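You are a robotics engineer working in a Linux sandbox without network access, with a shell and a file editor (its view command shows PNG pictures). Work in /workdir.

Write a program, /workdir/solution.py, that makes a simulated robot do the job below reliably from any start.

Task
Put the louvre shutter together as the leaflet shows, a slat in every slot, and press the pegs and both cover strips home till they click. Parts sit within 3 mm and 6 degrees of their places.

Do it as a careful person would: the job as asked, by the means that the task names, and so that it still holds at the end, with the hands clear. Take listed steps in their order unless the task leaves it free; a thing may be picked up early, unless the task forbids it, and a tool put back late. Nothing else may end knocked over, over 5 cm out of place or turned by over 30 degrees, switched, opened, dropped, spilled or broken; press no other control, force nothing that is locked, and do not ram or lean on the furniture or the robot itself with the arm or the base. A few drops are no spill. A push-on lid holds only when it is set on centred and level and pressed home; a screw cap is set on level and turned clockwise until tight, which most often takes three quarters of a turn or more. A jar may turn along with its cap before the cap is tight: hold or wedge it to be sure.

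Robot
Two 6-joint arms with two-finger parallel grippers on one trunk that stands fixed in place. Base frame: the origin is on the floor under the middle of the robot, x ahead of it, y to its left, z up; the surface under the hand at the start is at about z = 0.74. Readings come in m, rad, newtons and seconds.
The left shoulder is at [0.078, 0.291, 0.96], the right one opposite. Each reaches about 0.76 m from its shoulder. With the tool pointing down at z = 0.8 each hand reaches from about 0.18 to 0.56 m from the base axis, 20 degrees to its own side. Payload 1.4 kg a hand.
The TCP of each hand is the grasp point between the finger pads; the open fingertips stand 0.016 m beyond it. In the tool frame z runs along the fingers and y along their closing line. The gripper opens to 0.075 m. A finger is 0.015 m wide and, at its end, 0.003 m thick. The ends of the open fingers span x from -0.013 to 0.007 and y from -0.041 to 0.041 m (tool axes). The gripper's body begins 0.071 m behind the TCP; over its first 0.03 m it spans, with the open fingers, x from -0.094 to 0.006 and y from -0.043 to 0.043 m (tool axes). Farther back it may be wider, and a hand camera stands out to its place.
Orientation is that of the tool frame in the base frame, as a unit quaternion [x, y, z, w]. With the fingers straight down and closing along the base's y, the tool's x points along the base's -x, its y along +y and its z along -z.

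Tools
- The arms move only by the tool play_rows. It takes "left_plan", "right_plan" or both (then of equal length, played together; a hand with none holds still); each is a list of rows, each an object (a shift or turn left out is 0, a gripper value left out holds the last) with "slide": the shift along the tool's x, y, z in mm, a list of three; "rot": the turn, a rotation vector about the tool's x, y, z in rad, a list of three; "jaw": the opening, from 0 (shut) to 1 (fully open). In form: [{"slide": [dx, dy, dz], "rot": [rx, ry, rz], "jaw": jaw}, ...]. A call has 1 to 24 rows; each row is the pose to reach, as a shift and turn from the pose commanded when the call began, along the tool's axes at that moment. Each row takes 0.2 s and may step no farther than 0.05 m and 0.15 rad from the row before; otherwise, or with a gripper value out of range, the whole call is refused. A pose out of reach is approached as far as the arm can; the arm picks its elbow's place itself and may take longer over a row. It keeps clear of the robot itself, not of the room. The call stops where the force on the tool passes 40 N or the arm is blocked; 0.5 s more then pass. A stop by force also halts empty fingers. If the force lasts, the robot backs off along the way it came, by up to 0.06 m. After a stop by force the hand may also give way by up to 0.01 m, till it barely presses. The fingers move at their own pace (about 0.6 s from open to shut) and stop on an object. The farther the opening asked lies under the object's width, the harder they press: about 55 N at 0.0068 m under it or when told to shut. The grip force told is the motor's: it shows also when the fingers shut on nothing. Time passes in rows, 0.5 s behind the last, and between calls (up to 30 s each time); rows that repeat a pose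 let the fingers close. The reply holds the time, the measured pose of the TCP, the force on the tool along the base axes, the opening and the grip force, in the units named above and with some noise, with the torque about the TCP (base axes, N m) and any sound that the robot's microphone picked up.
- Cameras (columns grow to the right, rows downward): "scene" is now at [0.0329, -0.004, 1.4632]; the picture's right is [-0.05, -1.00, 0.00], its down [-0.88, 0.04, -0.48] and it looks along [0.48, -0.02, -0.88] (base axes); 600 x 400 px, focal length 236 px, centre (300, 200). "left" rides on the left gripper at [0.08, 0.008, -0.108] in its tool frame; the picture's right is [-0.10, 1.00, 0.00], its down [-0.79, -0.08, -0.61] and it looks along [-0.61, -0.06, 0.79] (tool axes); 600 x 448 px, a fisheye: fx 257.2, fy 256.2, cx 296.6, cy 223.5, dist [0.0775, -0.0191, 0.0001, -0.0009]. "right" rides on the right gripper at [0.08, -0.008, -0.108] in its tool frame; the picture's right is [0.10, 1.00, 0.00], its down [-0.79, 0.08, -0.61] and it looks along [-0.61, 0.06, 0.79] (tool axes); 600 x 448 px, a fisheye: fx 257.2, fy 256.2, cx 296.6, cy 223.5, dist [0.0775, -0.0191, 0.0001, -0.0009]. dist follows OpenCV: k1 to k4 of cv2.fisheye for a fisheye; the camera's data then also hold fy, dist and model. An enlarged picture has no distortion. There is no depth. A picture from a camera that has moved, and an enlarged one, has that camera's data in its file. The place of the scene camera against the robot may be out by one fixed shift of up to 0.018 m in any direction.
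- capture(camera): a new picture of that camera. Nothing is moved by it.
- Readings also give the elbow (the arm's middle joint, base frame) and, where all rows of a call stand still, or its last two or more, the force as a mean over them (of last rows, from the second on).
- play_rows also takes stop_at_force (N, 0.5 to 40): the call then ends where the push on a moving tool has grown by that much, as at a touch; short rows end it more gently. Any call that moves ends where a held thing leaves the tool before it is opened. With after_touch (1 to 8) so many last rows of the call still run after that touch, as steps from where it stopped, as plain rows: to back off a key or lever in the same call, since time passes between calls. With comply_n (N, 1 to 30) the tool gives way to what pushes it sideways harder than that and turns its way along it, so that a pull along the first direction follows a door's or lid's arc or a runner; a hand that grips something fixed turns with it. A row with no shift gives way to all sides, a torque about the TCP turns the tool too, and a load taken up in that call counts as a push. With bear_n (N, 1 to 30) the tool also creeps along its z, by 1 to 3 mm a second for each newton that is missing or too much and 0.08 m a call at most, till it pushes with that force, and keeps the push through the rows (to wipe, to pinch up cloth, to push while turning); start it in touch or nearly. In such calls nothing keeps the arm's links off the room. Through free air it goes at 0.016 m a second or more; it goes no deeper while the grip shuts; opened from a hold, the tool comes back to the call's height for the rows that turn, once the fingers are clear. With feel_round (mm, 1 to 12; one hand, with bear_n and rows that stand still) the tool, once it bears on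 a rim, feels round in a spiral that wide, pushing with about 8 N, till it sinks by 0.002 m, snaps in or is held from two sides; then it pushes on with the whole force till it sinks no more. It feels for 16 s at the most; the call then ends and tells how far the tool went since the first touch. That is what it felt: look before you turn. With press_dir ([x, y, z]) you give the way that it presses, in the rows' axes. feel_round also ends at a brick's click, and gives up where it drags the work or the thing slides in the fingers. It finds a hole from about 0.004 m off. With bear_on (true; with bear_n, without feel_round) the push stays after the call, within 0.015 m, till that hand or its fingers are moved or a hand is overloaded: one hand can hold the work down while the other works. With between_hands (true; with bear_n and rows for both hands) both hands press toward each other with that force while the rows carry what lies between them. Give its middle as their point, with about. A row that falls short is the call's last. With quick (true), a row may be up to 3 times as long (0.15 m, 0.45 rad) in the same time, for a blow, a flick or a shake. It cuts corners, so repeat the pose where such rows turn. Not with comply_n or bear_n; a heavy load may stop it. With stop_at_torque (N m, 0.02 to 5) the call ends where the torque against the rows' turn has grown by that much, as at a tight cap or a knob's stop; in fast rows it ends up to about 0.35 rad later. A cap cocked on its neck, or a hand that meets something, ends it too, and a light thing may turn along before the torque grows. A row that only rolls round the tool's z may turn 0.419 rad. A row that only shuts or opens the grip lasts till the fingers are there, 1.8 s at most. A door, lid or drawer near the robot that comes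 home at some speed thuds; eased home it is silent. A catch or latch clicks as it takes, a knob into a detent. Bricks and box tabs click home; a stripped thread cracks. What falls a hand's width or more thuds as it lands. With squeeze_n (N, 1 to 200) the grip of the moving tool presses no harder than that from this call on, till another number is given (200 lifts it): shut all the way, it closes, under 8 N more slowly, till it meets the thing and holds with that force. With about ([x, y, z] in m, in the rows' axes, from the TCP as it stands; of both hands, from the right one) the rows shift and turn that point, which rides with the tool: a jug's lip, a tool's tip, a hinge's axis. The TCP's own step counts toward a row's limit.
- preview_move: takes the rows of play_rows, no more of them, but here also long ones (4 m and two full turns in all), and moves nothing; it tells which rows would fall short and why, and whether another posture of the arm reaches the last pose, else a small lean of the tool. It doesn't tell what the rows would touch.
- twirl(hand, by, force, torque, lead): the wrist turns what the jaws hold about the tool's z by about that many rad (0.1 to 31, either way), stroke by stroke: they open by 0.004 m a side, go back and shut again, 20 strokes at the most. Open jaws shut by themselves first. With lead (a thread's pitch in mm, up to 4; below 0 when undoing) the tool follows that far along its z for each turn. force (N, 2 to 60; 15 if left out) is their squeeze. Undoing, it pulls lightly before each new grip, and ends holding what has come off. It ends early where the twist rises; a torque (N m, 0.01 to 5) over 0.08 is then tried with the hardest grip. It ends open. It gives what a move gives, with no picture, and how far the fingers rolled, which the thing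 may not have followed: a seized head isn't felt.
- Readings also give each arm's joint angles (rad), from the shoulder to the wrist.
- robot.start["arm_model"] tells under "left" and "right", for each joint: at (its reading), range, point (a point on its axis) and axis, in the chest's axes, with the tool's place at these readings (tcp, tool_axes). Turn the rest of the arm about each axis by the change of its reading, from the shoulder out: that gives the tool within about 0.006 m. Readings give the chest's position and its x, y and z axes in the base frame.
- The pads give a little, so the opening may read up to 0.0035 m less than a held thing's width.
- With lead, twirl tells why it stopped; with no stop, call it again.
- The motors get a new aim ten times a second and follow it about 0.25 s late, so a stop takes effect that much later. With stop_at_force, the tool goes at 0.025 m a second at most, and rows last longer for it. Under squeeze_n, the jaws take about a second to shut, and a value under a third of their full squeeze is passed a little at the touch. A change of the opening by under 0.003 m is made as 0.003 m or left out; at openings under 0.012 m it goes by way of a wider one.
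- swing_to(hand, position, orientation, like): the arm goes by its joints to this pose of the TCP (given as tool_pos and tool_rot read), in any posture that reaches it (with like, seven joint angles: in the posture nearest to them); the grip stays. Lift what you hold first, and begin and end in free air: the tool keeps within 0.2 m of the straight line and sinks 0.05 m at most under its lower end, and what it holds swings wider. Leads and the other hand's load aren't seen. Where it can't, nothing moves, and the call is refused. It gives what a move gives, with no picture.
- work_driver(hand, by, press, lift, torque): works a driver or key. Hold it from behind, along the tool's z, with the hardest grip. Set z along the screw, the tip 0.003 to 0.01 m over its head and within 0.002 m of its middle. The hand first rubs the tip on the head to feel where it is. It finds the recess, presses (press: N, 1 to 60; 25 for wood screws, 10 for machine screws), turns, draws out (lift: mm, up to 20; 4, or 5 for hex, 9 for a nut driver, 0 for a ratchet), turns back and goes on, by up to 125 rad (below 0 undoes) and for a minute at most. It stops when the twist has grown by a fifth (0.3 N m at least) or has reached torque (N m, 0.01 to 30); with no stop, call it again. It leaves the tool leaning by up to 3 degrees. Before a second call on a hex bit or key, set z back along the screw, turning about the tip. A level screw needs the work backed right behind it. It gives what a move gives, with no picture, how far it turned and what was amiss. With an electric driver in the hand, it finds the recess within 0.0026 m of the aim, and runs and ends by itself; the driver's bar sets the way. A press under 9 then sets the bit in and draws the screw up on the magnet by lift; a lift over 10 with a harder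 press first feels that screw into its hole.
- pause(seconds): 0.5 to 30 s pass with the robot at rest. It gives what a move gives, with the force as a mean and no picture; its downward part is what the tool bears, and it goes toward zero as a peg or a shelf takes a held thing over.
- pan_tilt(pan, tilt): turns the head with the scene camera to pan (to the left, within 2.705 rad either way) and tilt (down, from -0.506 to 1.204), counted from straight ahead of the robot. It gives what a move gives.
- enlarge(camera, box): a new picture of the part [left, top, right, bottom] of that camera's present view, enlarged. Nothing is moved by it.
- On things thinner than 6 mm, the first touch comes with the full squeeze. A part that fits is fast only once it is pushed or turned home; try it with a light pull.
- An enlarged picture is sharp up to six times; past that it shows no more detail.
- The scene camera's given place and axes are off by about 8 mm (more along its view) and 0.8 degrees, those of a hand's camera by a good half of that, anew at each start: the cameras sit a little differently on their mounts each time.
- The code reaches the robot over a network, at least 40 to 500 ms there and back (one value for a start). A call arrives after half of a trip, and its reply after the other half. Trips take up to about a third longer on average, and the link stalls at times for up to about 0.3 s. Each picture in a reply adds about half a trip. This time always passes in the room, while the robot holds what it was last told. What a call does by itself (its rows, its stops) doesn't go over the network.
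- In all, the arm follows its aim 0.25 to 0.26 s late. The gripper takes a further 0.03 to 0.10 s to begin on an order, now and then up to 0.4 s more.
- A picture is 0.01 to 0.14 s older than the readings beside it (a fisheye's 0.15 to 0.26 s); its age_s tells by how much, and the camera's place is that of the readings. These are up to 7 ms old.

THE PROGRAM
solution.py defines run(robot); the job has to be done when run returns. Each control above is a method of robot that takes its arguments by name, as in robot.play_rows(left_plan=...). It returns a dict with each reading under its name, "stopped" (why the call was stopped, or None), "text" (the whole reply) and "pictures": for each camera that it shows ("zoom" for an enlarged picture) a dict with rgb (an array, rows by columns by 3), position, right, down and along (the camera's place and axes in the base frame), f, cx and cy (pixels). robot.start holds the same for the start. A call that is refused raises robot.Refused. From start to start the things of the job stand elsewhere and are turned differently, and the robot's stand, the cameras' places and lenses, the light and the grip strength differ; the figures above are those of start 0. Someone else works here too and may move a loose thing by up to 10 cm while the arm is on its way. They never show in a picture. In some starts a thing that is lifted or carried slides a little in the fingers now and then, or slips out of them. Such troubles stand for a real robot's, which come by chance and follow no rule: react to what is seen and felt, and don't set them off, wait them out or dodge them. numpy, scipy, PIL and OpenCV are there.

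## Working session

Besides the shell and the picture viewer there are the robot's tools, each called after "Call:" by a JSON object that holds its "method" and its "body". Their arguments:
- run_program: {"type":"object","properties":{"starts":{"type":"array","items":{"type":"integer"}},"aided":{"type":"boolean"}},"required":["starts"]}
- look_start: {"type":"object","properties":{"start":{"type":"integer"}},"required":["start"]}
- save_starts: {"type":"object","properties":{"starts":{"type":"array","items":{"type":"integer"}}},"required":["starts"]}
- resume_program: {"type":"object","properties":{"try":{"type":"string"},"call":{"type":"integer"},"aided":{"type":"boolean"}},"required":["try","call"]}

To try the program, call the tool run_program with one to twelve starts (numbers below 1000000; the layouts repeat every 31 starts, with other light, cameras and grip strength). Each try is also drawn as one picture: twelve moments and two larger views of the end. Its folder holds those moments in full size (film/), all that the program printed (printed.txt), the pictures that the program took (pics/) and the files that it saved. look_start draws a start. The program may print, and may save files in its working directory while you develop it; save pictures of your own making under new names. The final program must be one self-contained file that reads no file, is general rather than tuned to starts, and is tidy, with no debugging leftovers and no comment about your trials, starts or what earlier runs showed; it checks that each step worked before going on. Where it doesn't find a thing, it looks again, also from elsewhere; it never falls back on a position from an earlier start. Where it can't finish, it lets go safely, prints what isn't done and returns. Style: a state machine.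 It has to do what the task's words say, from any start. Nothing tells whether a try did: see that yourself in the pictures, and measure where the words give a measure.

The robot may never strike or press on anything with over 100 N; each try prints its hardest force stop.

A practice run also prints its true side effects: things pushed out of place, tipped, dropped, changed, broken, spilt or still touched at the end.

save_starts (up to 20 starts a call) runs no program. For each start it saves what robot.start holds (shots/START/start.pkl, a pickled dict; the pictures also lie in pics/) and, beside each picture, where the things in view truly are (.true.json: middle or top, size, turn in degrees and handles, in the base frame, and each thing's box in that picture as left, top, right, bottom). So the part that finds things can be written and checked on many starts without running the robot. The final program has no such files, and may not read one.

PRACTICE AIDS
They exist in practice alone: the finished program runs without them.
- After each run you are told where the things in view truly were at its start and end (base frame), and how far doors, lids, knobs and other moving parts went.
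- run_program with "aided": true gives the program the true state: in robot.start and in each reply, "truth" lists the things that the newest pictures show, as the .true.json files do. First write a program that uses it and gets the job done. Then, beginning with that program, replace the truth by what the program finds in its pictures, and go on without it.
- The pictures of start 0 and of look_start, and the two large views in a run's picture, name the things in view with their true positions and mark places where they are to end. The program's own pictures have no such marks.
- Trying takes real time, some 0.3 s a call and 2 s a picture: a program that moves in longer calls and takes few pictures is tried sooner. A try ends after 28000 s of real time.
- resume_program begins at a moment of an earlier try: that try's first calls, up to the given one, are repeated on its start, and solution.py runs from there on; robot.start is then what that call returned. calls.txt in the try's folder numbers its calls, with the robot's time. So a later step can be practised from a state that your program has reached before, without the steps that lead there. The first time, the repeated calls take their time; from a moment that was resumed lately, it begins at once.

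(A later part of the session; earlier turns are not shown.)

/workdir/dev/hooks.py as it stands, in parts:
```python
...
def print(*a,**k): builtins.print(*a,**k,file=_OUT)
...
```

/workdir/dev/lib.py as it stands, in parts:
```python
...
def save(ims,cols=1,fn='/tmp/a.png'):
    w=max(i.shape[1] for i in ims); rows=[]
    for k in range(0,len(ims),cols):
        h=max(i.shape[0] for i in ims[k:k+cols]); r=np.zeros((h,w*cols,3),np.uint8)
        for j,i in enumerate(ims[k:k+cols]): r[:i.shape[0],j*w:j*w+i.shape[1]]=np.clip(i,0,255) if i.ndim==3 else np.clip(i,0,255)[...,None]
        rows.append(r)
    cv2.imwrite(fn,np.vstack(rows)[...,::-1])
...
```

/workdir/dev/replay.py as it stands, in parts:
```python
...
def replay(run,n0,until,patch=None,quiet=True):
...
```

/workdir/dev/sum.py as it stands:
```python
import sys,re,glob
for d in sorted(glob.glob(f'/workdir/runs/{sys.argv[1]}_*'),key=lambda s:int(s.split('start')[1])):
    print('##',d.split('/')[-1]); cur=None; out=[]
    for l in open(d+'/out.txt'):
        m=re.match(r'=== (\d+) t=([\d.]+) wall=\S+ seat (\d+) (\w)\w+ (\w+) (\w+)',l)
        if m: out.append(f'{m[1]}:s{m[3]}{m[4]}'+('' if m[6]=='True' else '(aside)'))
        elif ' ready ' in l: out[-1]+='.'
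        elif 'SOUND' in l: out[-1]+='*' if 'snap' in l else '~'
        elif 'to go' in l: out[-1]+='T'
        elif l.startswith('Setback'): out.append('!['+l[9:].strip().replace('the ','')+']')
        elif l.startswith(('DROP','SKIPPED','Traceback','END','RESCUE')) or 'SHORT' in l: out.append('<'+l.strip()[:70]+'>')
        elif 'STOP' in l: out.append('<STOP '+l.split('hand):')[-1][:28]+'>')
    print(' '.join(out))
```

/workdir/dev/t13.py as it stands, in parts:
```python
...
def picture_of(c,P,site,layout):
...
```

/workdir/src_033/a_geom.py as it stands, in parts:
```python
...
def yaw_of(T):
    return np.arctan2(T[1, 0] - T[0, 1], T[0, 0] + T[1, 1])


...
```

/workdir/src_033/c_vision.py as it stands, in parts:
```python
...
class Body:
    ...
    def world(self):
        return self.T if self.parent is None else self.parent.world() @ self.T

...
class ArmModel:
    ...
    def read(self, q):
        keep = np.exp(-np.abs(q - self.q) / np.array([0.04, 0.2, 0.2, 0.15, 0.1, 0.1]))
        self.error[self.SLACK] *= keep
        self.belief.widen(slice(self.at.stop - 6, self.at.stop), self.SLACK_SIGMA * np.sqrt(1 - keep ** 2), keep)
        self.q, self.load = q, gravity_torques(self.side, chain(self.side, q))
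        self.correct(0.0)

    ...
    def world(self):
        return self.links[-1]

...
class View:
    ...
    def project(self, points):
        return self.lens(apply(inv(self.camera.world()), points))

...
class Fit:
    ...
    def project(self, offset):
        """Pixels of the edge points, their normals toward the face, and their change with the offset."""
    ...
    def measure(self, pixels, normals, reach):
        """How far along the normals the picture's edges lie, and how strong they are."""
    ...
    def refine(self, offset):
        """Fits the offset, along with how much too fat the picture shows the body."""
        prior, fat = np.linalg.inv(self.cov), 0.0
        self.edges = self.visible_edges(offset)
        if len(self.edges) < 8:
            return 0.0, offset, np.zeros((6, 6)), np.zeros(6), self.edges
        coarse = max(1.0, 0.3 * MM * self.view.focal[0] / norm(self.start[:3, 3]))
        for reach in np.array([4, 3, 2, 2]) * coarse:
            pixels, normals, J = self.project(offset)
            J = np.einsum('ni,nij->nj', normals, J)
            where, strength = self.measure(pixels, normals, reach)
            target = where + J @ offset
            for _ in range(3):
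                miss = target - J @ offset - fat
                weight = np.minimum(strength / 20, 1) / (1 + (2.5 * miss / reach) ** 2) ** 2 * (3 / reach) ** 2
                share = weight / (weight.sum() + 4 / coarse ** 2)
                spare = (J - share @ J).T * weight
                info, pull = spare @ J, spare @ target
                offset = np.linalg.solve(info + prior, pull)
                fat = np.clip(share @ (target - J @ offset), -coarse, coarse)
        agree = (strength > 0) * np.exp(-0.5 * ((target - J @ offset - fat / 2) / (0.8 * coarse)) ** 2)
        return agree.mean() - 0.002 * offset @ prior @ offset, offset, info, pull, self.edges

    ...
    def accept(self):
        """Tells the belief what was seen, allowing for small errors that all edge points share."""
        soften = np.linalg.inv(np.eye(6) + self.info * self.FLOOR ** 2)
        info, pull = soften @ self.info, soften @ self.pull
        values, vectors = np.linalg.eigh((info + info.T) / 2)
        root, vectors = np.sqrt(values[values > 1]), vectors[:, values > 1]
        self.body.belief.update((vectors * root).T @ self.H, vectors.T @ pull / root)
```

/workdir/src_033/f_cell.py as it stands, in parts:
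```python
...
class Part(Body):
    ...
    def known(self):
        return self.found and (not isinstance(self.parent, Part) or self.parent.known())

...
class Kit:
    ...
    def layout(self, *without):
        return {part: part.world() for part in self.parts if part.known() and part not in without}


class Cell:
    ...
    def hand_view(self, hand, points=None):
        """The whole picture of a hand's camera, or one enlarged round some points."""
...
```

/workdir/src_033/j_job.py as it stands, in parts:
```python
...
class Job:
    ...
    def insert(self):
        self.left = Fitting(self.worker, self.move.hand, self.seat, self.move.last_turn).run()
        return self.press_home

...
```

```bash
cd /workdir; cat dev/t13.py dev/t30.py dev/mock.py; cat dev/lib.py | head -60; ls /tmp/surv*.pkl; nproc; cat lay.py | head -40
```

```text
exec(open('/workdir/dev/lib.py').read())
def picture_of(c,P,site,layout):
    im=np.zeros(GRID.shape[:2]+(3,),np.uint8); b=c.bench
    im[b.room>0]=(60,100,60); im[b.to_low==0]=(120,120,120); im[b.to_tall==0]=(200,60,60)
    for p,T in layout.items(): cv2.fillConvexPoly(im,outline(apply(T,block(p.shape.half))),(230,200,120) if p.grasps else (110,70,40))
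    for p,T in layout.items():
        if p.grasps: cv2.fillConvexPoly(im,outline(apply(T,block(p.shape.half))),(230,200,120))
    if site is not None:
        for s in c.kit.frame_seats: cv2.polylines(im,[outline(apply(site@s.local,block(c.kit.suiting(s)[0].shape.half)))],True,(0,255,255) if s.depth else (255,0,255))
    return np.ascontiguousarray(im.transpose(1,0,2)[::-1,::-1])[60:]
if __name__=='__main__':
  for s in map(int,sys.argv[1:]):
    c=pickle.load(open(f'/tmp/surv{s}.pkl','rb')); k=Kit(Belief()); [setattr(a,'grasps',b.grasps) for a,b in zip(c.kit.parts,k.parts)]; P=Planner(c,c.bench); t=time.time(); lay=c.kit.layout(); print('== start',s,'front %.3f left %.3f'%(c.bench.front,c.bench.left_edge))
    try: site=P.choose_site()
    except Exception as e: print('ERR',repr(e)); site=None
    cv2.imwrite(f'/tmp/site{s}.png',picture_of(c,P,site,lay)[...,::-1]); o=[]
    if site is not None:
        seats=list(c.kit.seats)
        for _ in range(30):
            m=P.next_move(lay,site,seats[0])
            if not m: o.append('FAIL:'+seats.pop(0).name)
            else:
                o.append(f"{m.hand.name[0].upper()}{m.part.name[:2]}{'' if m.seat else '*'}:{m.cost:.1f}"); lay[m.part]=m.target
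                if m.seat: m.seat.part,m.part.seat=m.part,seats.pop(0)
            if not seats: break
    print(' '.join(o),f'{time.time()-t:.0f}s',flush=True)
exec(open('/workdir/dev/t13.py').read().split("if __name__")[0])
ims=[]
for s in range(20):
    c=pickle.load(open(f'/tmp/surv{s}.pkl','rb')); k=Kit(Belief()); [setattr(a,'grasps',b.grasps) for a,b in zip(c.kit.parts,k.parts)]; P=Planner(c,c.bench); lay=c.kit.layout(); K=c.kit
    def roll(p):
        o=[]
        for h in c.hands:
            t=P.taking(h,p,lay[p]).min(0); f=np.isfinite(t)
            o.append(np.abs(p.grasps.roll[f]).min() if f.any() else 9)
        return min(o)
    sl=sorted(K.slats,key=lambda p:lay[p][0,3])
    print(s,'front %.3f'%c.bench.front,'slats x %.3f..%.3f y %.2f..%.2f'%(lay[sl[0]][0,3],lay[sl[-1]][0,3],lay[sl[0]][1,3],lay[sl[-1]][1,3]),'rolls',[float(roll(p)) for p in sl],'bars',[float(roll(p)) for p in K.bars],'pegs',[float(roll(p)) for p in K.pegs],'strips',[float(roll(p)) for p in K.strips])
    ims.append(cv2.resize(picture_of(c,P,None,lay),None,fx=.5,fy=.5,interpolation=cv2.INTER_AREA)); cv2.putText(ims[-1],str(s),(5,15),0,.5,(255,255,255))
save(ims,4)
exec(open('/workdir/dev/lib.py').read())
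VERB='-v' in sys.argv
def say(h,*tag):
    if VERB: print(NCALL[0],h.name[0],*tag)
def mm(v): return np.round(np.asarray(v)*1e3,1)
import builtins
def print(*a,**k):
    if VERB or not any(w in str(a) for w in ('look','site','seated','to go','calibrate')): builtins.print(*a,**k)
class Fake:
    class Refused(Exception): pass
    def __init__(s,c): s.c=c; s.T={h.name:forward(h.side,h.aim) for h in c.hands}; s.w={h.name:h.width for h in c.hands}; s.t=0; s.near=1
    def reply(s):
        r=dict(text='',stopped=None,time=s.t)
        for h in s.c.hands:
            q=inverse(h.side,s.T[h.name]); r[h.name+'_joint angles']=np.insert(q,2,0); r[h.name+'_tool_pos']=s.T[h.name][:3,3]; r[h.name+'_grip_width']=s.w[h.name]; r[h.name+'_force']=np.zeros(3)
        return r
    def play_rows(s,**a):
        NCALL[0]+=1
        for h in s.c.hands:
            rows=a.get(h.name+'_plan')
            if rows:
                assert len(rows)<=24; o=s.T[h.name]; s.t+=.2*len(rows)+.8
                for r in rows:
                    T=o@from_twist(np.r_[np.array(r['slide'])*MM,r['rot']]); d=twist(s.T[h.name],T); assert norm(d[:3])<.05 and norm(d[3:])<.15,d
                    s.T[h.name]=T; q=inverse(h.side,T)
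                    if leeway(q)<0: print('LIMIT',h.name,q)
                    if 'jaw' in r:
                        s.w[h.name]=r['jaw']*OPENING
                        if r['jaw']==0 and 'squeeze_n' in a: s.w[h.name]=2*J.move.part.shape.half[1]
        return s.reply()
    def pause(s,**a): return s.reply()
    def pan_tilt(s,**a): return s.reply()
Cell.hand_view=lambda s,h,p=None:None
Cell.see=lambda s,v,b,least=0:True
Hand.FRICTION=np.zeros(6)
Hand.FLEX=Hand.BACKLASH=np.zeros(6)
_drive=Hand.drive
def drive(s,goals,force=0*EZ,**how):
    give=s.give(force); give*=s.MOST_YIELD/max(np.abs(give).max(),s.MOST_YIELD); q=goals[-1]+give
    if leeway(q)<0: print('PUSH LIMIT',s.name,force.round(1),q)
    return _drive(s,goals,-s.weight()*EZ,**how)
Hand.drive=drive
for s in [int(a) for a in sys.argv[1:] if a.isdigit()]:
    c0=pickle.load(open(f'/tmp/surv{s}.pkl','rb')); st=pickle.load(open(f'/workdir/shots/{s}/start.pkl','rb'))
    J=Job(types.SimpleNamespace(start=st)); c=J.cell
    for a,b in zip(J.kit.parts,c0.kit.parts): a.T,a.found=b.T,b.found
    for h in c.hands: h.aim=h.motors=h.rest.copy(); h.arm.read(h.rest.copy()); h.calibrated=True
    c.robot=Fake(c); J.planner=Planner(c,c0.bench); J.worker=Worker(c,J.planner); print('== start',s)
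    state=J.prepare
    try:
        while state:
            state=state()
            if state==J.fetch: m=J.move; print(f'seat {J.kit.seats.index(J.seat)} t={c.robot.t:.0f} n={NCALL[0]}',m.hand.name,m.part.name,bool(m.seat),round(m.cost,1),'roll',m.roll,mm(m.held[:3,3]),'pitch',np.round(-m.held[0,2],2))
    except Setback as e: print('SETBACK',e)
import glob,pickle,sys,time,json
for _f in sorted(glob.glob('/workdir/src/*.py')): exec(compile(open(_f).read(),_f,'exec'))
SEEN=[]; NCALL=[0]
np.set_printoptions(precision=4,suppress=True,linewidth=170)
def save(ims,cols=1,fn='/tmp/a.png'):
    w=max(i.shape[1] for i in ims); rows=[]
    for k in range(0,len(ims),cols):
        h=max(i.shape[0] for i in ims[k:k+cols]); r=np.zeros((h,w*cols,3),np.uint8)
        for j,i in enumerate(ims[k:k+cols]): r[:i.shape[0],j*w:j*w+i.shape[1]]=np.clip(i,0,255) if i.ndim==3 else np.clip(i,0,255)[...,None]
        rows.append(r)
    cv2.imwrite(fn,np.vstack(rows)[...,::-1])
def log_of(s): return pickle.load(open(f'/workdir/runs/{"011" if s<10 else "012"}_start{s}/log.pkl','rb'))
def draw_fit(im,f,sc=1,col=(0,255,0)):
    if len(f.edges)<1: return im
    px,n,J=f.project(f.offset); w,s=f.measure(px,n,3)
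    for u,a,b in zip(px,w,s): cv2.circle(im,tuple(np.round((u+.5)*sc-.5).astype(int).tolist()),1 if sc>1 else 0,col if b>0 and abs(a)<1 else (255,0,0),-1)
    return im
def rectify(v,T,ax,lim,res,at=0):
    a=np.arange(lim[0],lim[1],res); b=np.arange(lim[2],lim[3],res)[::-1]
    X=np.full((len(b),len(a),3),float(at)); X[...,ax[0]]=a[None]; X[...,ax[1]]=b[:,None]
    u=v.project(apply(T,X)); im=cv2.remap(v.rgb,u[...,0].astype(np.float32),u[...,1].astype(np.float32),cv2.INTER_CUBIC)
    return np.clip(im,0,255).astype(np.uint8),a,b
def grid(im,a,b,step=.005):
    im=im.copy()
    for x in np.arange(np.ceil(a.min()/step),a.max()/step):
        i=int(np.argmin(abs(a-x*step))); im[::4,i]=(0,255,255) if x%2==0 else (0,120,255)
        if x%2==0: cv2.putText(im,f'{x*step*1000:.0f}',(i+1,10),0,.35,(255,255,255))
    for y in np.arange(np.ceil(b.min()/step),b.max()/step):
        i=int(np.argmin(abs(b-y*step))); im[i,::4]=(0,255,255) if y%2==0 else (0,120,255)
        if y%2==0: cv2.putText(im,f'{y*step*1000:.0f}',(1,i-1),0,.35,(255,255,255))
    return im
import types
def load_state(fn):
    m=types.ModuleType('<run_path>'); m.__dict__.update(globals()); sys.modules['<run_path>']=m
    return pickle.load(open(fn,'rb'))[0]
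def log_at(run):
    import os
    if os.path.exists(f'/workdir/runs/{run}/log.pkl'): return {l['n']:l for l in pickle.load(open(f'/workdir/runs/{run}/log.pkl','rb'))}
    f=open(f'/workdir/runs/{run}/logs.pkl','rb'); o={}
    while True:
        try: l=pickle.load(f); o[l['n']]=l
        except EOFError: return o
COLS=[(255,0,0),(0,160,0),(0,0,255),(220,140,0),(160,0,200),(0,170,170),(0,0,0)]
def scatter(series,xl,yl,title='',size=300,line=False):
    im=np.full((size,size,3),255,np.uint8)
    def P(x,y): return int((x-xl[0])/(xl[1]-xl[0])*size),int(size-(y-yl[0])/(yl[1]-yl[0])*size)
    cv2.line(im,P(xl[0],0),P(xl[1],0),(200,200,200)); cv2.line(im,P(0,yl[0]),P(0,yl[1]),(200,200,200)); cv2.rectangle(im,(0,0),(size-1,size-1),(0,0,0))
    for c,(x,y) in zip(itertools.cycle(COLS),series):
        for a,b in zip(x,y):
            if np.isfinite(a+b): cv2.circle(im,P(a,b),2,c,-1)
    cv2.putText(im,f'{title} x{xl} y{yl}',(3,12),0,.38,(0,0,0)); return im
/tmp/surv0.pkl
/tmp/surv1.pkl
/tmp/surv10.pkl
/tmp/surv11.pkl
/tmp/surv12.pkl
/tmp/surv13.pkl
/tmp/surv14.pkl
/tmp/surv15.pkl
/tmp/surv16.pkl
/tmp/surv17.pkl
/tmp/surv18.pkl
/tmp/surv19.pkl
/tmp/surv2.pkl
/tmp/surv3.pkl
/tmp/surv4.pkl
/tmp/surv5.pkl
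/tmp/surv6.pkl
/tmp/surv7.pkl
/tmp/surv8.pkl
/tmp/surv9.pkl
2
import json,pickle,sys,numpy as np
for s in map(int,sys.argv[1:]):
    th={}
    for c in ('scene','left','right'):
        for t in json.load(open(f'shots/{s}/pics/000_{c}.true.json'))['things']:
            th[(t['name'],tuple(t['centre']))]=t
    out=f'{s}: '
    by={}
    for (n,c),t in th.items(): by.setdefault(n,[]).append(t)
    for n,l in by.items():
        if 'slat' in n or 'peg' in n:
            l.sort(key=lambda t:t['centre'])
            out+=f" {n.split()[-1]}x{len(l)} {l[0]['centre'][:2]}..{l[-1]['centre'][:2]} y{l[0]['yaw']:.0f};"
        else:
            for t in l: out+=f" {n.split()[-1]} {t['centre']} y{t['yaw']:.0f}"+(f" tilt{t['tilt']}" if t['tilt'] else '')+";"
    print(out)
    sizes={(n,tuple(t['size'])) for (n,c),t in th.items()}
    if s==0: s0=sizes
    elif sizes-s0: print('    new sizes',sizes-s0)
```

```bash
cd /workdir; cat > dev/t31.py <<'E'
exec(open('/workdir/dev/t13.py').read().split("if __name__")[0])
ims=[]
for s in range(20):
    c=pickle.load(open(f'/tmp/surv{s}.pkl','rb')); lay=c.kit.layout(); K=c.kit
    print(s,'front %.3f'%c.bench.front,'missing',[p.name for p in K.parts if not p.known()],'rack',K.rack.world()[:2,3],round(np.degrees(yaw_of(K.rack.world()))))
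    im=picture_of(c,None,None,lay)
    im=im[40:330,60:600].copy()
    ims.append(cv2.resize(im,None,fx=.62,fy=.62,interpolation=cv2.INTER_AREA)); cv2.putText(ims[-1],str(s),(5,15),0,.5,(255,255,255))
save(ims,4)
E
python3 dev/t31.py; ls shots; grep -l "surv" dev/*.py
```

```text
0 front 0.174 missing [] rack [0.3951 0.2286] 86
1 front 0.264 missing [] rack [0.4438 0.2117] 87
2 front 0.222 missing [] rack [0.4757 0.2371] 91
3 front 0.250 missing [] rack [0.4909 0.2789] 91
4 front 0.298 missing [] rack [0.4837 0.2343] 89
5 front 0.306 missing [] rack [0.498  0.2499] 98
6 front 0.182 missing [] rack [0.3852 0.1924] 92
7 front 0.272 missing [] rack [0.4726 0.1671] 94
8 front 0.226 missing [] rack [0.441  0.2143] 90
9 front 0.320 missing [] rack [0.5202 0.2322] 93
10 front 0.310 missing [] rack [0.5641 0.2669] 89
11 front 0.272 missing [] rack [0.4797 0.1959] 95
12 front 0.330 missing [] rack [0.5039 0.2196] 94
13 front 0.284 missing [] rack [0.5311 0.1512] 84
14 front 0.302 missing [] rack [0.5018 0.1736] 87
15 front 0.330 missing [] rack [0.573  0.2013] 98
16 front 0.320 missing [] rack [0.5439 0.1417] 88
17 front 0.182 missing ['stile'] rack [0.3883 0.1786] 84
18 front 0.326 missing [] rack [0.5412 0.2234] 105
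19 front 0.202 missing [] rack [0.4263 0.1985] 95
0
1
10
11
12
13
14
15
16
17
18
19
2
3
4
5
6
7
8
9
dev/e7.py
dev/mock.py
dev/s2.py
dev/t11.py
dev/t12.py
dev/t13.py
dev/t30.py
dev/t31.py
dev/t7.py
```

View /tmp/a.png

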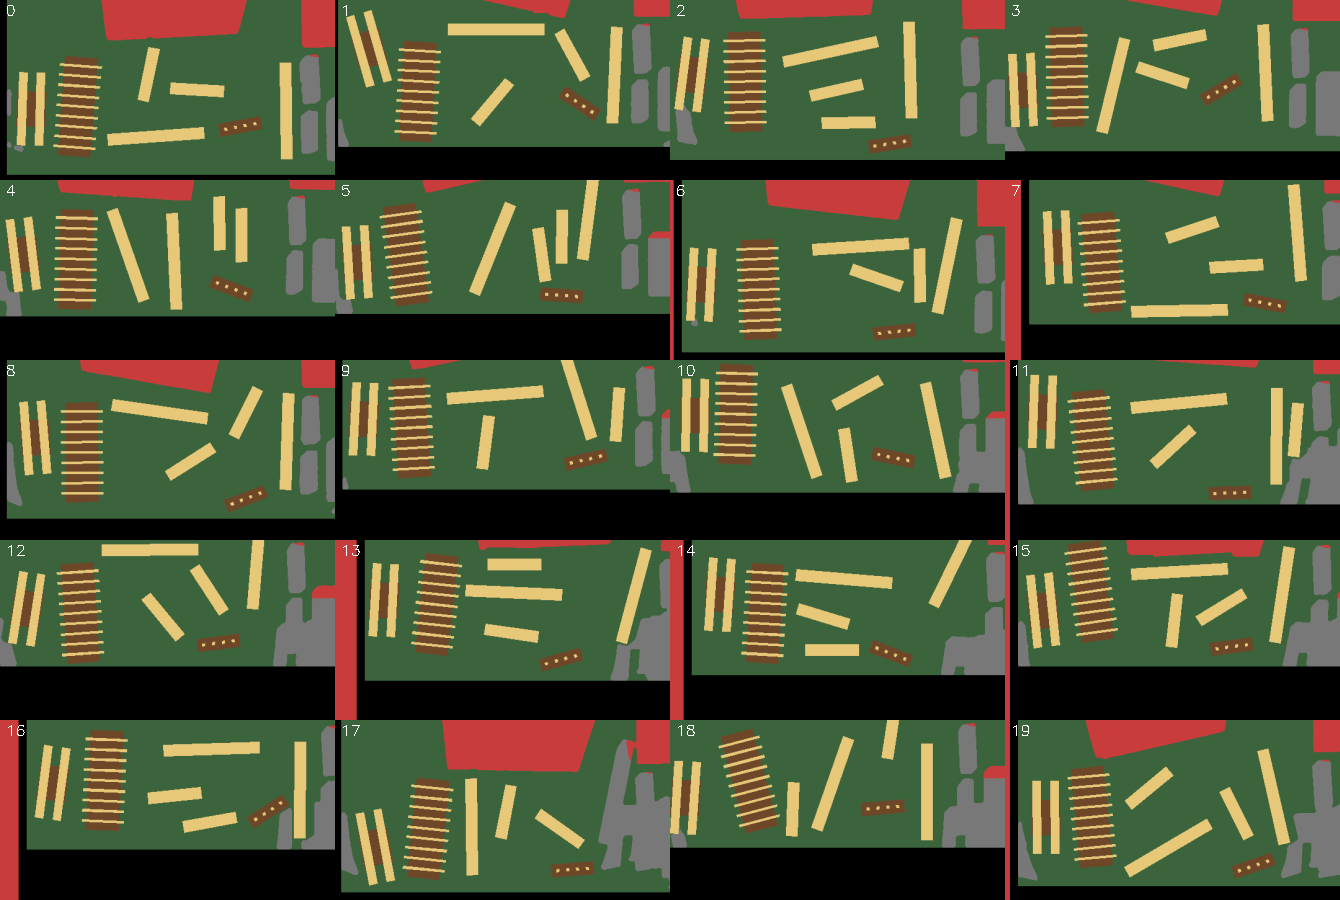

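```bash
cd /workdir; python3 dev/sum.py 033 | cut -c1-170 | head -120; cat dev/seat.sh
```

```text
## 033_start5
18:s0r 34:s1l... 92:s2r. 127:s3r. 164:s4r..* 192:s5l...* 221:s6r....* 256:s7r...* 281:s8l...... 325:s9l. 344:s10l. 365:s11l... 388:s12l..... 422:s13l... 445:s14l..... 482
## 033_start7
18:s0r 33:s1l. 68:s2r. 104:s3r.. 146:s4r......* 196:s5r.* 219:s6r.* 240:s7r...* 272:s8l.. 297:s9l... 320:s10l. 340:s11l... 363:s12l.... 398:s13l.T 431:s14l. 451:s15l.. 48
## 033_start9
18:s0r(aside) 37:s0r 52:s1r... 79:s2r. 114:s3r(aside) 130:s3r. 166:s4r...* 207:s5r...* 236:s6r..........* 291:s7r....* 334:s8l...........T 413:s9l... 444:s10l. 465:s11l..
## 033_start10
18:s0r(aside) 33:s0r 48:s1l <STOP  the held thing left the too> ![left hand was stopped on its way] <DROP rail [ 364.2 -226.2  868.6]> 63:s1l.. ![no hand can bring a rail
#!/bin/bash
# seat.sh run n  : the log from call n to the next seat
awk -v n="=== $2 " 'index($0,n)==1{p=1;print;next} /^===/{p=0} p' /workdir/runs/$1/out.txt | sed -e 's/ [a-z]*:0.00\/0\/0.0//g' -e 's/  */ /g' -e 's/\[ /[/g' -e 's/ \]/]/g' | cut -c1-150
```

```bash
cd /workdir; dev/seat.sh 033_start5 281 | cut -c1-130; dev/seat.sh 033_start5 388 | grep -v " look"| cut -c1-130; python3 dev/sum.py 033 | cut -c170-600; cat dev/sum.py
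```

```text
=== 281 t=527.0 wall=980 seat 8 left slat True 1.2 roll 0.0 held [0.5 0. 21.] pitch -0.0
284 l look slat:0.83/91/3.1 slat:0.80/149/0.4 slat:0.82/155/0.2
286 l look slat:0.62/144/0.6
287 l at grasp [0.8 0.6 -1.5 3.6 1.5 4.1] F [-0.6 0.1 0.5] w 20.5
291 l look slat:0.88/11/1.0 stile:0.92/301/1.3 stile:0.84/194/0.7 rail:0.56/66/0.1 rail:0.81/43/0.1
293 l look slat:0.63/67/0.4 stile:0.92/167/2.3 stile:0.86/193/0.4 rail:0.99/70/0.2
293 l ready [-2.6 0.3 -1.6 -0. -0. 4.1] F [-1.9 0.1 0.1] w 5.0
295 l look slat:0.67/69/0.2 stile:0.91/168/1.3 stile:0.86/193/0.5 rail:0.99/70/0.1
295 l ready [-0.6 -1.1 -1.6 -0. -0. 4.6] F [-0.8 0. -0.1] w 5.0
296 l slide 0.0 1 33.6 [-2.1 -4. 0.8 -0. -1.2 7.1] F [-1.7 0.8 0.6] w 5.0
297 l slide 0.0 1 31.8 [-3.8 -5.6 1.3 2.7 -9.1 7.8] F [-1.9 2.7 3.1] w 5.0
298 l look slat:0.37/27/0.2 stile:0.96/155/1.4 stile:0.81/169/0.5 rail:0.98/75/0.1
301 l look slat:0.86/15/0.4 stile:0.93/284/0.4 stile:0.85/174/0.7 rail:0.59/62/0.1 rail:0.78/26/0.2
303 l look slat:0.50/48/0.2 stile:0.95/166/1.9 stile:0.85/200/0.4 rail:0.99/70/0.2
303 l ready [-3.5 -1.4 -2.4 -0. -0. 3.4] F [0.2 0.5 -0.6] w 5.0
305 l look slat:0.65/69/0.2 stile:0.88/168/1.1 stile:0.83/183/0.2 rail:0.97/71/0.1
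305 l ready [-0. 1. -2.7 -0. -0. 0.6] F [-1.1 0.4 0.3] w 5.0
306 l slide 0.0 1 34.9 [-1.9 -3.4 0.7 3.9 -0. 3.1] F [-0.2 0.8 -0.1] w 5.0
307 l slide 0.0 1 32.9 [-5.4 -5.2 1.5 16.3 -11.3 8.1] F [-2.7 3.8 2.4] w 5.0
308 l look slat:0.40/28/0.1 stile:0.96/155/2.1 stile:0.76/170/0.5 rail:0.90/81/0.2
311 l look slat:0.72/8/0.2 stile:0.94/285/0.3 stile:0.81/186/0.8 rail:0.78/67/0.3 rail:0.66/31/0.2
313 l look slat:0.58/67/0.2 stile:0.92/165/1.8 stile:0.82/174/0.5 rail:0.97/71/0.0
313 l ready [-0. 1.9 -0.4 1.7 -1.9 0.] F [-1.2 0.8 0.2] w 5.0
315 l look slat:0.59/66/0.2 stile:0.93/164/1.1 stile:0.79/174/0.2 rail:0.96/71/0.1
315 l ready [0.4 -0.5 0.1 0. -0.7 -0.] F [-0.7 1.1 0.6] w 5.0
316 l slide 0.0 1 30.3 [-0.3 -2.1 0.6 0. 0. -2.9] F [-0.4 1.1 -0.1] w 5.0
317 l slide 0.0 1 25.6 [-1.3 -2.3 0.7 1. 0. -1.7] F [-1.4 0.6 -0.1] w 5.0
318 l slide 0.0 1 24.0 [-1.2 -2. 1.1 5.1 -5.1 -2.8] F [-0.1 0.6 0.7] w 5.0
319 l slide 0.0 1 9.7 [1.2 -0.8 0.1 1.4 0. -1.7] F [-1.5 1.4 0.7] w 5.0
320 l slide 0.2 1 1.5 [-0.8 -0.4 0.2 0. 0. -2.6] F [-2.2 1.3 2.2] w 5.0
321 l slide 0.7 1 0.9 [-0.8 -0.9 0.1 0. 0. -2.4] F [-0.9 1.2 0.9] w 5.0
325 l look stile:0.95/146/0.5 stile:0.83/139/0.4 rail:0.99/69/0.1 slat:0.80/82/1.1
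 seated slat 0.9 [0.6 0.5 -0. -10.2 -2.4 5.9]
=== 388 t=695.1 wall=1271 seat 12 left slat True 1.3 roll 0.0 held [0.5 0. 21.] pitch -0.0
393 l at grasp [0.3 0.9 0.4 1.1 -2.2 4.2] F [0. 0.3 0.3] w 20.1
399 l ready [-1.8 -2.1 -2.1 -0. -13.4 0.] F [-4.2 1.6 1.3] w 5.0
401 l ready [-1.9 -2.3 -2. -0.1 -3.7 2.5] F [-0.9 0.8 0.3] w 5.0
403 l ready [-0.2 -1.1 -1.2 -0. 0. 0.3] F [-0.3 0.6 -0.2] w 5.0
404 l slide 0.0 1 36.2 [-4.2 -2. 1.3 -0.1 -10.1 1.6] F [-0.5 1.3 1.8] w 5.0
405 l slide 0.0 1 33.7 [-6.5 -4.2 1.7 5.8 -16.3 10.2] F [-1.7 2.7 3.] w 5.0
411 l ready [1.1 2.6 1.2 -0. 0. 0.9] F [-1. 1.4 0.5] w 5.0
413 l ready [0.3 0.2 -1.2 -0.1 0. 3.7] F [-1.4 0. 0.3] w 5.0
414 l slide 0.0 1 30.5 [-0.5 -1.6 0.4 0.4 0. 0.] F [-1.5 0.1 0.3] w 5.0
415 l slide 0.0 1 25.0 [0.3 -1.6 0.4 2.7 0. 0.] F [-0.2 -0.2 0.7] w 5.0
416 l slide 0.0 1 23.2 [-0.1 -1.9 0.3 1. 0. 0.] F [0.7 0.1 -0.6] w 5.0
417 l slide 0.0 1 8.0 [-0.2 0. 0. 1.3 -0. -1.8] F [-1.4 1.7 1.] w 5.0
418 l slide 0.0 1 0.1 [-0.1 -0.5 0.1 0.9 -0. -1.4] F [-2.3 1.2 0.8] w 5.0
 seated slat 0.1 [0.4 -0.2 -2.2 -8. -2.2 -0.1]

2:s15l................. ![slat does not enter its seat] ![a pose is out of reach] ![a pose is out of reach] ![a pose is out of reach] ![a pose is out of reach] ![a pose is out of reach] ![a pose is out of reach] <END [1, 1, 1, 1, 1, 1, 1, 1, 1, 1, 1, 1, 1, 1, 1, 0, 0, 0, 0]>

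81:s16l...T 520:s17l......TTT 603:s18l............... ![strip does not enter its seat]. 705:s18l. <STOP  the arm was blocked (hand o>T <STOP  the arm was blocked (hand o>T*T <END [1, 1, 1, 1, 1, 1, 1, 1, 1, 1, 1, 1, 1, 1, 1, 1, 1, 1, 1]>

... 500:s12l.... 536:s13l........... ![slat does not enter its seat]... 628:s13l... 653:s14l. 673:s15l............... ![slat does not enter its seat] ![a pose is out of reach] ![a pose is out of reach] ![a pose is out of reach] ![a pose is out of reach] ![a pose is out of reach] ![a pose is out of reach] <END [1, 1, 1, 1, 1, 1, 1, 1, 1, 1, 1, 1, 1, 1, 1, 0, 0, 0, 0]>

l to its place] ![no hand can bring a rail to its place] 111:s2r ![rail is not between fingers] ![no hand can bring a rail to its place] ![no hand can bring a rail to its place] ![no hand can bring a rail to its place] ![no hand can bring a rail to its place] <END [1, 1, 0, 0, 0, 0, 0, 0, 0, 0, 0, 0, 0, 0, 0, 0, 0, 0, 0]>
import sys,re,glob
for d in sorted(glob.glob(f'/workdir/runs/{sys.argv[1]}_*'),key=lambda s:int(s.split('start')[1])):
    print('##',d.split('/')[-1]); cur=None; out=[]
    for l in open(d+'/out.txt'):
        m=re.match(r'=== (\d+) t=([\d.]+) wall=\S+ seat (\d+) (\w)\w+ (\w+) (\w+)',l)
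        if m: out.append(f'{m[1]}:s{m[3]}{m[4]}'+('' if m[6]=='True' else '(aside)'))
        elif ' ready ' in l: out[-1]+='.'
        elif 'SOUND' in l: out[-1]+='*' if 'snap' in l else '~'
        elif 'to go' in l: out[-1]+='T'
        elif l.startswith('Setback'): out.append('!['+l[9:].strip().replace('the ','')+']')
        elif l.startswith(('DROP','SKIPPED','Traceback','END','RESCUE')) or 'SHORT' in l: out.append('<'+l.strip()[:70]+'>')
        elif 'STOP' in l: out.append('<STOP '+l.split('hand):')[-1][:28]+'>')
    print(' '.join(out))
```

```bash
cd /workdir; ls runs/*/drop_*.pkl; dev/seat.sh 033_start7 520 | cut -c1-140 | head -90; cat dev/sl2.py
```

```text
runs/032_start0/drop_552.pkl
runs/032_start6/drop_126.pkl
runs/033_start10/drop_60.pkl
=== 520 t=899.1 wall=1657 seat 17 left strip True 2.0 roll 0 held [-3. 0. 14.8] pitch -0.34
522 l look strip:0.97/149/0.7 strip:0.90/116/0.1
524 l look strip:0.96/151/0.3
525 l at grasp [-0.3 -0.8 1.2 2.5 -8.3 4.] F [-0.5 -0.3 0.2] w 38.0
528 l look strip:0.96/136/0.9
530 l look strip:0.84/96/1.9 stile:0.82/20/0.8 stile:0.84/189/0.4 rail:0.98/48/0.1
532 l look strip:0.96/38/0.4 stile:0.96/63/0.5 stile:0.85/172/0.3 rail:0.98/29/0.0
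532 l ready [-0.9 1.4 -1. 0. 0. 0.] F [0.3 0.1 0.7] w 25.0
534 l look strip:0.96/37/0.3 stile:0.98/61/0.0 stile:0.85/172/0.2 rail:0.98/29/0.0
534 l ready [-1.4 1.2 0. -1.4 -4.7 0.5] F [1.4 0.6 -0.4] w 25.0
536 l look strip:0.97/37/0.1 stile:0.99/62/0.1 stile:0.84/171/0.4 rail:0.98/31/0.1
536 l ready [-1.1 -0.3 0.6 -7. -5. 2.7] F [0. 0. 0.7] w 25.0
537 l slide 0.0 1 11.6 [-3.3 0.5 3.8 -6.1 -16.3 8.2] F [0. -1.8 1.2] w 25.0
538 l slide 1.3 5 11.8 [-2.8 -0.7 3.3 4. -13.8 10.4] F [0.5 -1.8 1.3] w 25.0
539 l slide 2.5 5 11.0 [-2.1 -0.6 2.5 3.8 -8. 11.5] F [0.9 -3. 1.] w 25.0
540 l slide 2.5 1 10.0 [-2.3 -0.9 2.5 1.8 -7.8 11.2] F [-0.8 -1. 4.] w 25.0
541 l slide 3.7 5 10.0 [-2.5 -1.1 2.7 4. -8.9 10.6] F [-0.3 -1.4 1.6] w 25.0
542 l slide 4.0 5 11.0 [-2.4 -1.2 3.2 3.7 -13.7 9.8] F [0.2 -2.5 1.4] w 25.0
543 l look strip:0.30/48/0.3 stile:0.82/79/1.1 stile:0.87/165/1.2 rail:0.96/31/0.0
546 l look strip:0.62/28/1.0 stile:0.99/81/0.3 stile:0.87/170/1.0 rail:0.98/27/0.1
546 l ready [3.4 -2.1 0.3 5. 26. -1.7] F [-1. -0.2 0.5] w 25.0
548 l look strip:0.34/80/2.9 stile:0.96/83/0.4 stile:0.86/168/0.3 rail:0.98/28/0.1
548 l ready [4.1 -2.7 0.6 12.6 8.8 -5.2] F [0.1 -0.2 0.3] w 25.0
550 l look strip:0.90/34/0.4 stile:1.00/61/0.1 stile:0.87/172/0.4 rail:0.97/29/0.1
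550 l ready [-0.3 1.3 -1.2 -0.5 -0. -1.3] F [0.1 1.9 -0.5] w 25.0
551 l slide 0.0 1 10.2 [-2.7 4.2 1.7 -1.3 0. -3.] F [-0.1 -0.3 1.3] w 25.0
552 l slide 1.1 1 9.6 [-2.2 4.1 2.5 -6.6 -6. 1.7] F [0.6 -0.7 3.5] w 25.0
553 l slide 2.3 5 10.3 [-1.5 3.1 2.8 -7.7 -12.7 4.5] F [-0.4 -1.4 1.4] w 25.0
554 l slide 3.5 5 8.5 [-2.4 1.2 2.5 -5.1 -5.3 7.8] F [0.4 -2.6 0.5] w 25.0
555 l slide 3.5 1 8.8 [-2.5 0.7 3. -0.2 -10.5 9.3] F [0.5 -0.6 4.7] w 25.0
556 l slide 4.0 5 6.8 [-1.9 1.2 2.2 -3.5 -4.6 3.9] F [0.5 -2.3 1.7] w 25.0
557 l slide 4.0 1 5.6 [-2.2 1.3 2.5 -4.9 -6.8 5.] F [-0.6 1.3 4.9] w 25.0
558 l slide 4.0 5 5.8 [-2.3 0.6 2.9 1.1 -9.6 2.6] F [0.7 -1.5 2.8] w 25.0
559 l look strip:0.20/26/0.4 stile:0.99/63/0.5 stile:0.86/165/0.3 rail:0.98/31/0.0
560 l slide 0.0 1 5.9 [-2.3 1.6 2.7 -8.4 -14.1 6.5] F [-0.7 0.9 1.3] w 25.0
561 l slide 1.2 5 6.2 [-2.4 0.6 2.9 -0.1 -15.5 4.9] F [0.8 -1.5 -0.5] w 25.0
562 l slide 2.4 5 5.8 [-2.3 -0. 2.6 1.1 -13.3 2.7] F [-0.3 -0.8 0.2] w 25.0
563 l slide 3.6 5 5.5 [-2.2 0. 2.5 1.7 -12.8 4.1] F [0.2 -1. 2.3] w 25.0
564 l slide 4.8 5 5.2 [-2.7 -0.5 2.7 8.2 -12.5 2.6] F [0.5 -1. 3.6] w 25.0
565 l slide 5.0 5 5.4 [-2.6 -0. 2.7 2.3 -12.3 4.4] F [1.1 -0.9 4.5] w 25.0
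569 l look stile:0.99/90/0.3 stile:0.86/173/0.3 rail:0.98/32/0.1 strip:0.92/22/0.1
 seated strip 5.4 [-0. 0.1 5.4 -0. 0.1 -6.3]
572 r look stile:0.93/44/1.6 stile:0.94/180/0.3 rail:0.93/68/0.2 rail:0.96/11/0.0
575 r tamped 16 2.6 [-0. 0.5 -2.6 3.1 2. 1.] F [-0.9 0.9 19.6] w 0.0
576 r tamped 22 2.6 [0.2 0.7 -2.6 -1.4 5.8 -0.2] F [-0.5 -0.8 25.8] w 0.0
577 r tamped 28 -0.9 [1.1 4.4 0.9 -15.1 7.1 -1.8] F [0. -0.1 29.6] w 0.0
578 r tamped 34 -0.7 [1.6 4.3 0.7 -16.8 9.3 -1.1] F [-2.2 -1. 38.3] w 0.0
581 r look stile:0.98/44/0.7 stile:0.92/176/0.9 rail:0.95/58/0.2 rail:0.94/11/0.0
 to go 5.3
583 r look stile:0.92/248/2.1 stile:0.82/95/1.0 rail:1.00/9/0.0 rail:0.91/41/0.1 strip:0.98/25/0.4
586 r tamped 16 8.5 [0.9 0.4 -8.5 0.3 6.9 2.4] F [0.4 0. 18.4] w 0.0
587 r tamped 22 8.1 [1.6 -0.6 -8.1 -0.3 5.7 0.3] F [-0.6 -1.2 24.2] w 0.0
588 r tamped 28 3.8 [2.4 -3.7 -3.8 12.4 9.1 -2.] F [-1.6 -1.5 28.8] w 0.0
589 r tamped 34 4.0 [2.5 -3.4 -4. 11. 10.8 0.3] F [-3.2 -2.3 36.3] w 0.0
592 r look stile:0.94/245/1.0 stile:0.83/90/0.9 rail:0.94/41/0.0 strip:0.99/24/0.5
 to go 6.9
594 r look stile:0.93/254/0.9 stile:0.85/150/0.7 rail:0.98/26/0.2 rail:0.98/40/0.0 strip:0.99/14/0.3
597 r tamped 16 6.0 [0.7 -1. -6. 6. 5.1 3.1] F [-0.7 -0.5 18.6] w 0.0
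598 r tamped 22 6.2 [1.2 -1. -6.2 7. 5.3 1.9] F [0.9 -1.5 23.2] w 0.0
599 r tamped 28 2.7 [2.2 -4.1 -2.7 19. 10. 2.2] F [0.7 -0.2 29.1] w 0.0
600 r tamped 34 1.9 [2.7 -4.2 -1.9 19.5 11.8 1.7] F [-0.2 -0.8 36.6] w 0.0
603 r look stile:0.93/255/0.8 stile:0.87/150/0.6 rail:0.99/26/0.1 rail:0.98/40/0.0 strip:0.99/15/0.4
 to go 6.2
import sys; sys.path.insert(0,'/workdir/dev')
from replay import *
import numpy as np,cv2
run=sys.argv[1]; n0=int(sys.argv[2]); want=[int(a) for a in sys.argv[3:]]
ims=[]
def patch(G,j):
    C=G['Cell']; oldsee=C.see; cur={}
    def see(self,view,body,least=0.55):
        n=G['NCALL'][0]
        fit=self.fit(view,body)
        if fit.score>=least: fit.accept()
        if n in want:
            sc=2
            if n not in cur: cur[n]=cv2.resize(np.uint8(view.rgb),None,fx=sc,fy=sc,interpolation=cv2.INTER_CUBIC); ims.append(cur[n])
            if len(fit.edges):
                px,nn,J=fit.project(fit.offset); w,s=fit.measure(px,nn,3)
                for u,a,b in zip(px,w,s): cv2.circle(cur[n],tuple(np.round((u+.5)*sc-.5).astype(int).tolist()),1,(0,255,0) if b>0 and abs(a)<1 else (255,0,0),-1)
            print(n,body.name,round(fit.score,2),fit.count,np.round(fit.offset*1e3,1),'sig',np.round(np.sqrt(np.diag(np.linalg.inv(np.linalg.inv(fit.cov)+fit.info)))*1e3,1))
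        return fit.score>=least or (None if fit.count<30 else False)
    C.see=see
replay(run,n0,max(want),patch)
cv2.imwrite('/tmp/a.png',np.vstack(ims)[...,::-1])
```

```bash
cd /workdir; cat dev/replay.py; cat > dev/st2.py <<'E'
import sys; sys.path.insert(0,'/workdir/dev')
from replay import *
import numpy as np,cv2
run=sys.argv[1]; n0=int(sys.argv[2]); want=[int(a) for a in sys.argv[3:]]
ims=[]
def patch(G,j):
    C=G['Cell']
    def see(self,view,body,least=0.55):
        n=G['NCALL'][0]
        fit=self.fit(view,body)
        if fit.score>=least: fit.accept()
        if n in want and body.name=='strip':
            sc=2
            im=cv2.resize(np.uint8(view.rgb),None,fx=sc,fy=sc,interpolation=cv2.INTER_CUBIC); ims.append(im)
            px,nn,J=fit.project(fit.offset); w,s=fit.measure(px,nn,3)
            for u,a,b in zip(px,w,s): cv2.circle(im,tuple(np.round((u+.5)*sc-.5).astype(int).tolist()),1,(0,255,0) if b>0 and abs(a)<1 else (255,0,0),-1)
            e=fit.edges; Jn=np.einsum('ni,nij->nj',nn,J)
            for sg in (-1,1):
                k=(e[:,0,0]*sg>.115)&(abs(e[:,1,0])<.1)&(s>0)
                print(n,sg,k.sum(),'px',w[k].round(2),'px/mm',(Jn[k,0]*1e-3).round(2)[:1],'z',(e[k,0,2]*1e3).round(1)[:1])
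            k=(abs(e[:,1,0])>.9)&(s>0); print('  long',np.median(w[k]).round(2))
        return fit.score>=least or (None if fit.count<30 else False)
    C.see=see
replay(run,n0,max(want),patch)
cv2.imwrite('/tmp/a.png',np.vstack(ims[:1])[...,::-1])
E
python3 dev/st2.py 033_start7 520 522 524 528 2>&1 | grep -v look | tail -30
```

```text
"""replay(run, state_n, until, hook): re-runs a try's own program on its recorded replies."""
import pickle,sys,types,io,os,builtins
class Done(BaseException): pass
def replay(run,n0,until,patch=None,quiet=True):
    d=f'/workdir/runs/{run}'
    calls={c['n']:c for c in pickle.load(open(d+'/calls.pkl','rb'))}
    pics={}; f=open(d+'/logs.pkl','rb')
    while True:
        try: l=pickle.load(f); pics[l['n']]=l
        except EOFError: break
    os.makedirs('/tmp/rp',exist_ok=True); os.chdir('/tmp/rp')
    m=types.ModuleType('<run_path>'); sys.modules['<run_path>']=m; G=m.__dict__
    exec(compile(open(d+'/solution.py').read(),'sol','exec'),G)
    G['_alias']=lambda:None; G['save_state']=lambda j:None
    G['print']=(lambda *a,**k:None) if quiet else builtins.print
    class Robot:
        class Refused(Exception): pass
        def __getattr__(s,name):
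            def f(**a):
                n=G['NCALL'][0]+1
                if n>until: raise Done
                if name in('capture','enlarge'):
                    l=pics[n]; assert l['cam']==a['camera'],(n,l['cam'],a)
                    return {'pictures':{a['camera'] if name=='capture' else 'zoom':l['pic']}}
                assert calls[n]['control']==name
                return calls[n]['r']
            return f
    j,G['NCALL'][0]=pickle.load(open(f'{d}/state_{n0}.pkl','rb')); j.cell.robot=Robot()
    last=max(n for n,l in pics.items() if n<=n0 and l['cam']=='scene' and l['box'] is None)
    j.cell.overview=G['View'](pics[last]['pic'],j.cell.head)
    if patch: patch(G,j)
    try: j.run(j.choose)
    except Done: pass
    return G,j
522 -1 0 px [] px/mm [] z []
522 1 8 px [ 0.08 -0.25  0.12  0.12  0.11  0.08  0.04  0.21] px/mm [-0.46] z [5.]
  long 0.09
522 -1 0 px [] px/mm [] z []
522 1 0 px [] px/mm [] z []
  long 0.15
524 -1 0 px [] px/mm [] z []
524 1 8 px [-0.24 -0.25 -0.14 -0.09  0.17  0.14 -0.05 -0.05] px/mm [-0.41] z [5.]
  long -0.04
528 -1 0 px [] px/mm [] z []
528 1 8 px [-0.    0.16  0.31  0.25  0.09 -0.08 -0.25  0.1 ] px/mm [-0.38] z [5.]
  long 0.22
```

```bash
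cd /workdir; grep -h -A6 '"cover strip\|strip' shots/0/pics/000_scene.true.json | head -30; cat > dev/st3.py <<'E'
import sys; sys.path.insert(0,'/workdir/dev')
from replay import *
import numpy as np,cv2
run=sys.argv[1]; n0=int(sys.argv[2]); n1=int(sys.argv[3])
def patch(G,j):
    W=G['Worker']; old=W.look
    def look(self,hand,parts,around=None):
        c=self.cell; view=c.hand_view(hand,around); seen={p:c.see(view,p) for p in parts}
        for body in self.kit.strips:
            fit=c.fit(view,body)
            if fit.score<.7: continue
            px,nn,J=fit.project(fit.offset); w,s=fit.measure(px,nn,3); e=fit.edges; Jn=np.einsum('ni,nij->nj',nn,J)
            o=[]
            for sg in (-1,1):
                k=(e[:,0,0]*sg>.115)&(abs(e[:,1,0])<.1)&(s>0)
                if k.sum()>3: o.append((round(float(np.median(w[k]/Jn[k,0]*sg)*1e3),2),round(float(abs(Jn[k,0]).mean()*1e-3),2)))
            if len(o)==2: print(G['NCALL'][0],round(fit.score,2),o,'offset',np.round(fit.offset*1e3,1))
        return seen
    W.look=look
replay(run,n0,n1,patch)
E
python3 dev/st3.py 033_start7 272 470 2>&1 | tail -30;
```

```text
433 0.85 [(1.83, 0.82), (-0.48, 0.79)] offset [-1.1 -0.4  0.5 -1.2  2.7  0.6]
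435 0.88 [(0.35, 0.81), (-0.09, 0.85)] offset [-1.8 -1.2  1.4 -2.3  3.5  0.9]
453 0.88 [(0.42, 0.72), (0.0, 0.88)] offset [-1.8 -1.2  1.7 -1.9  3.8  0.9]
```

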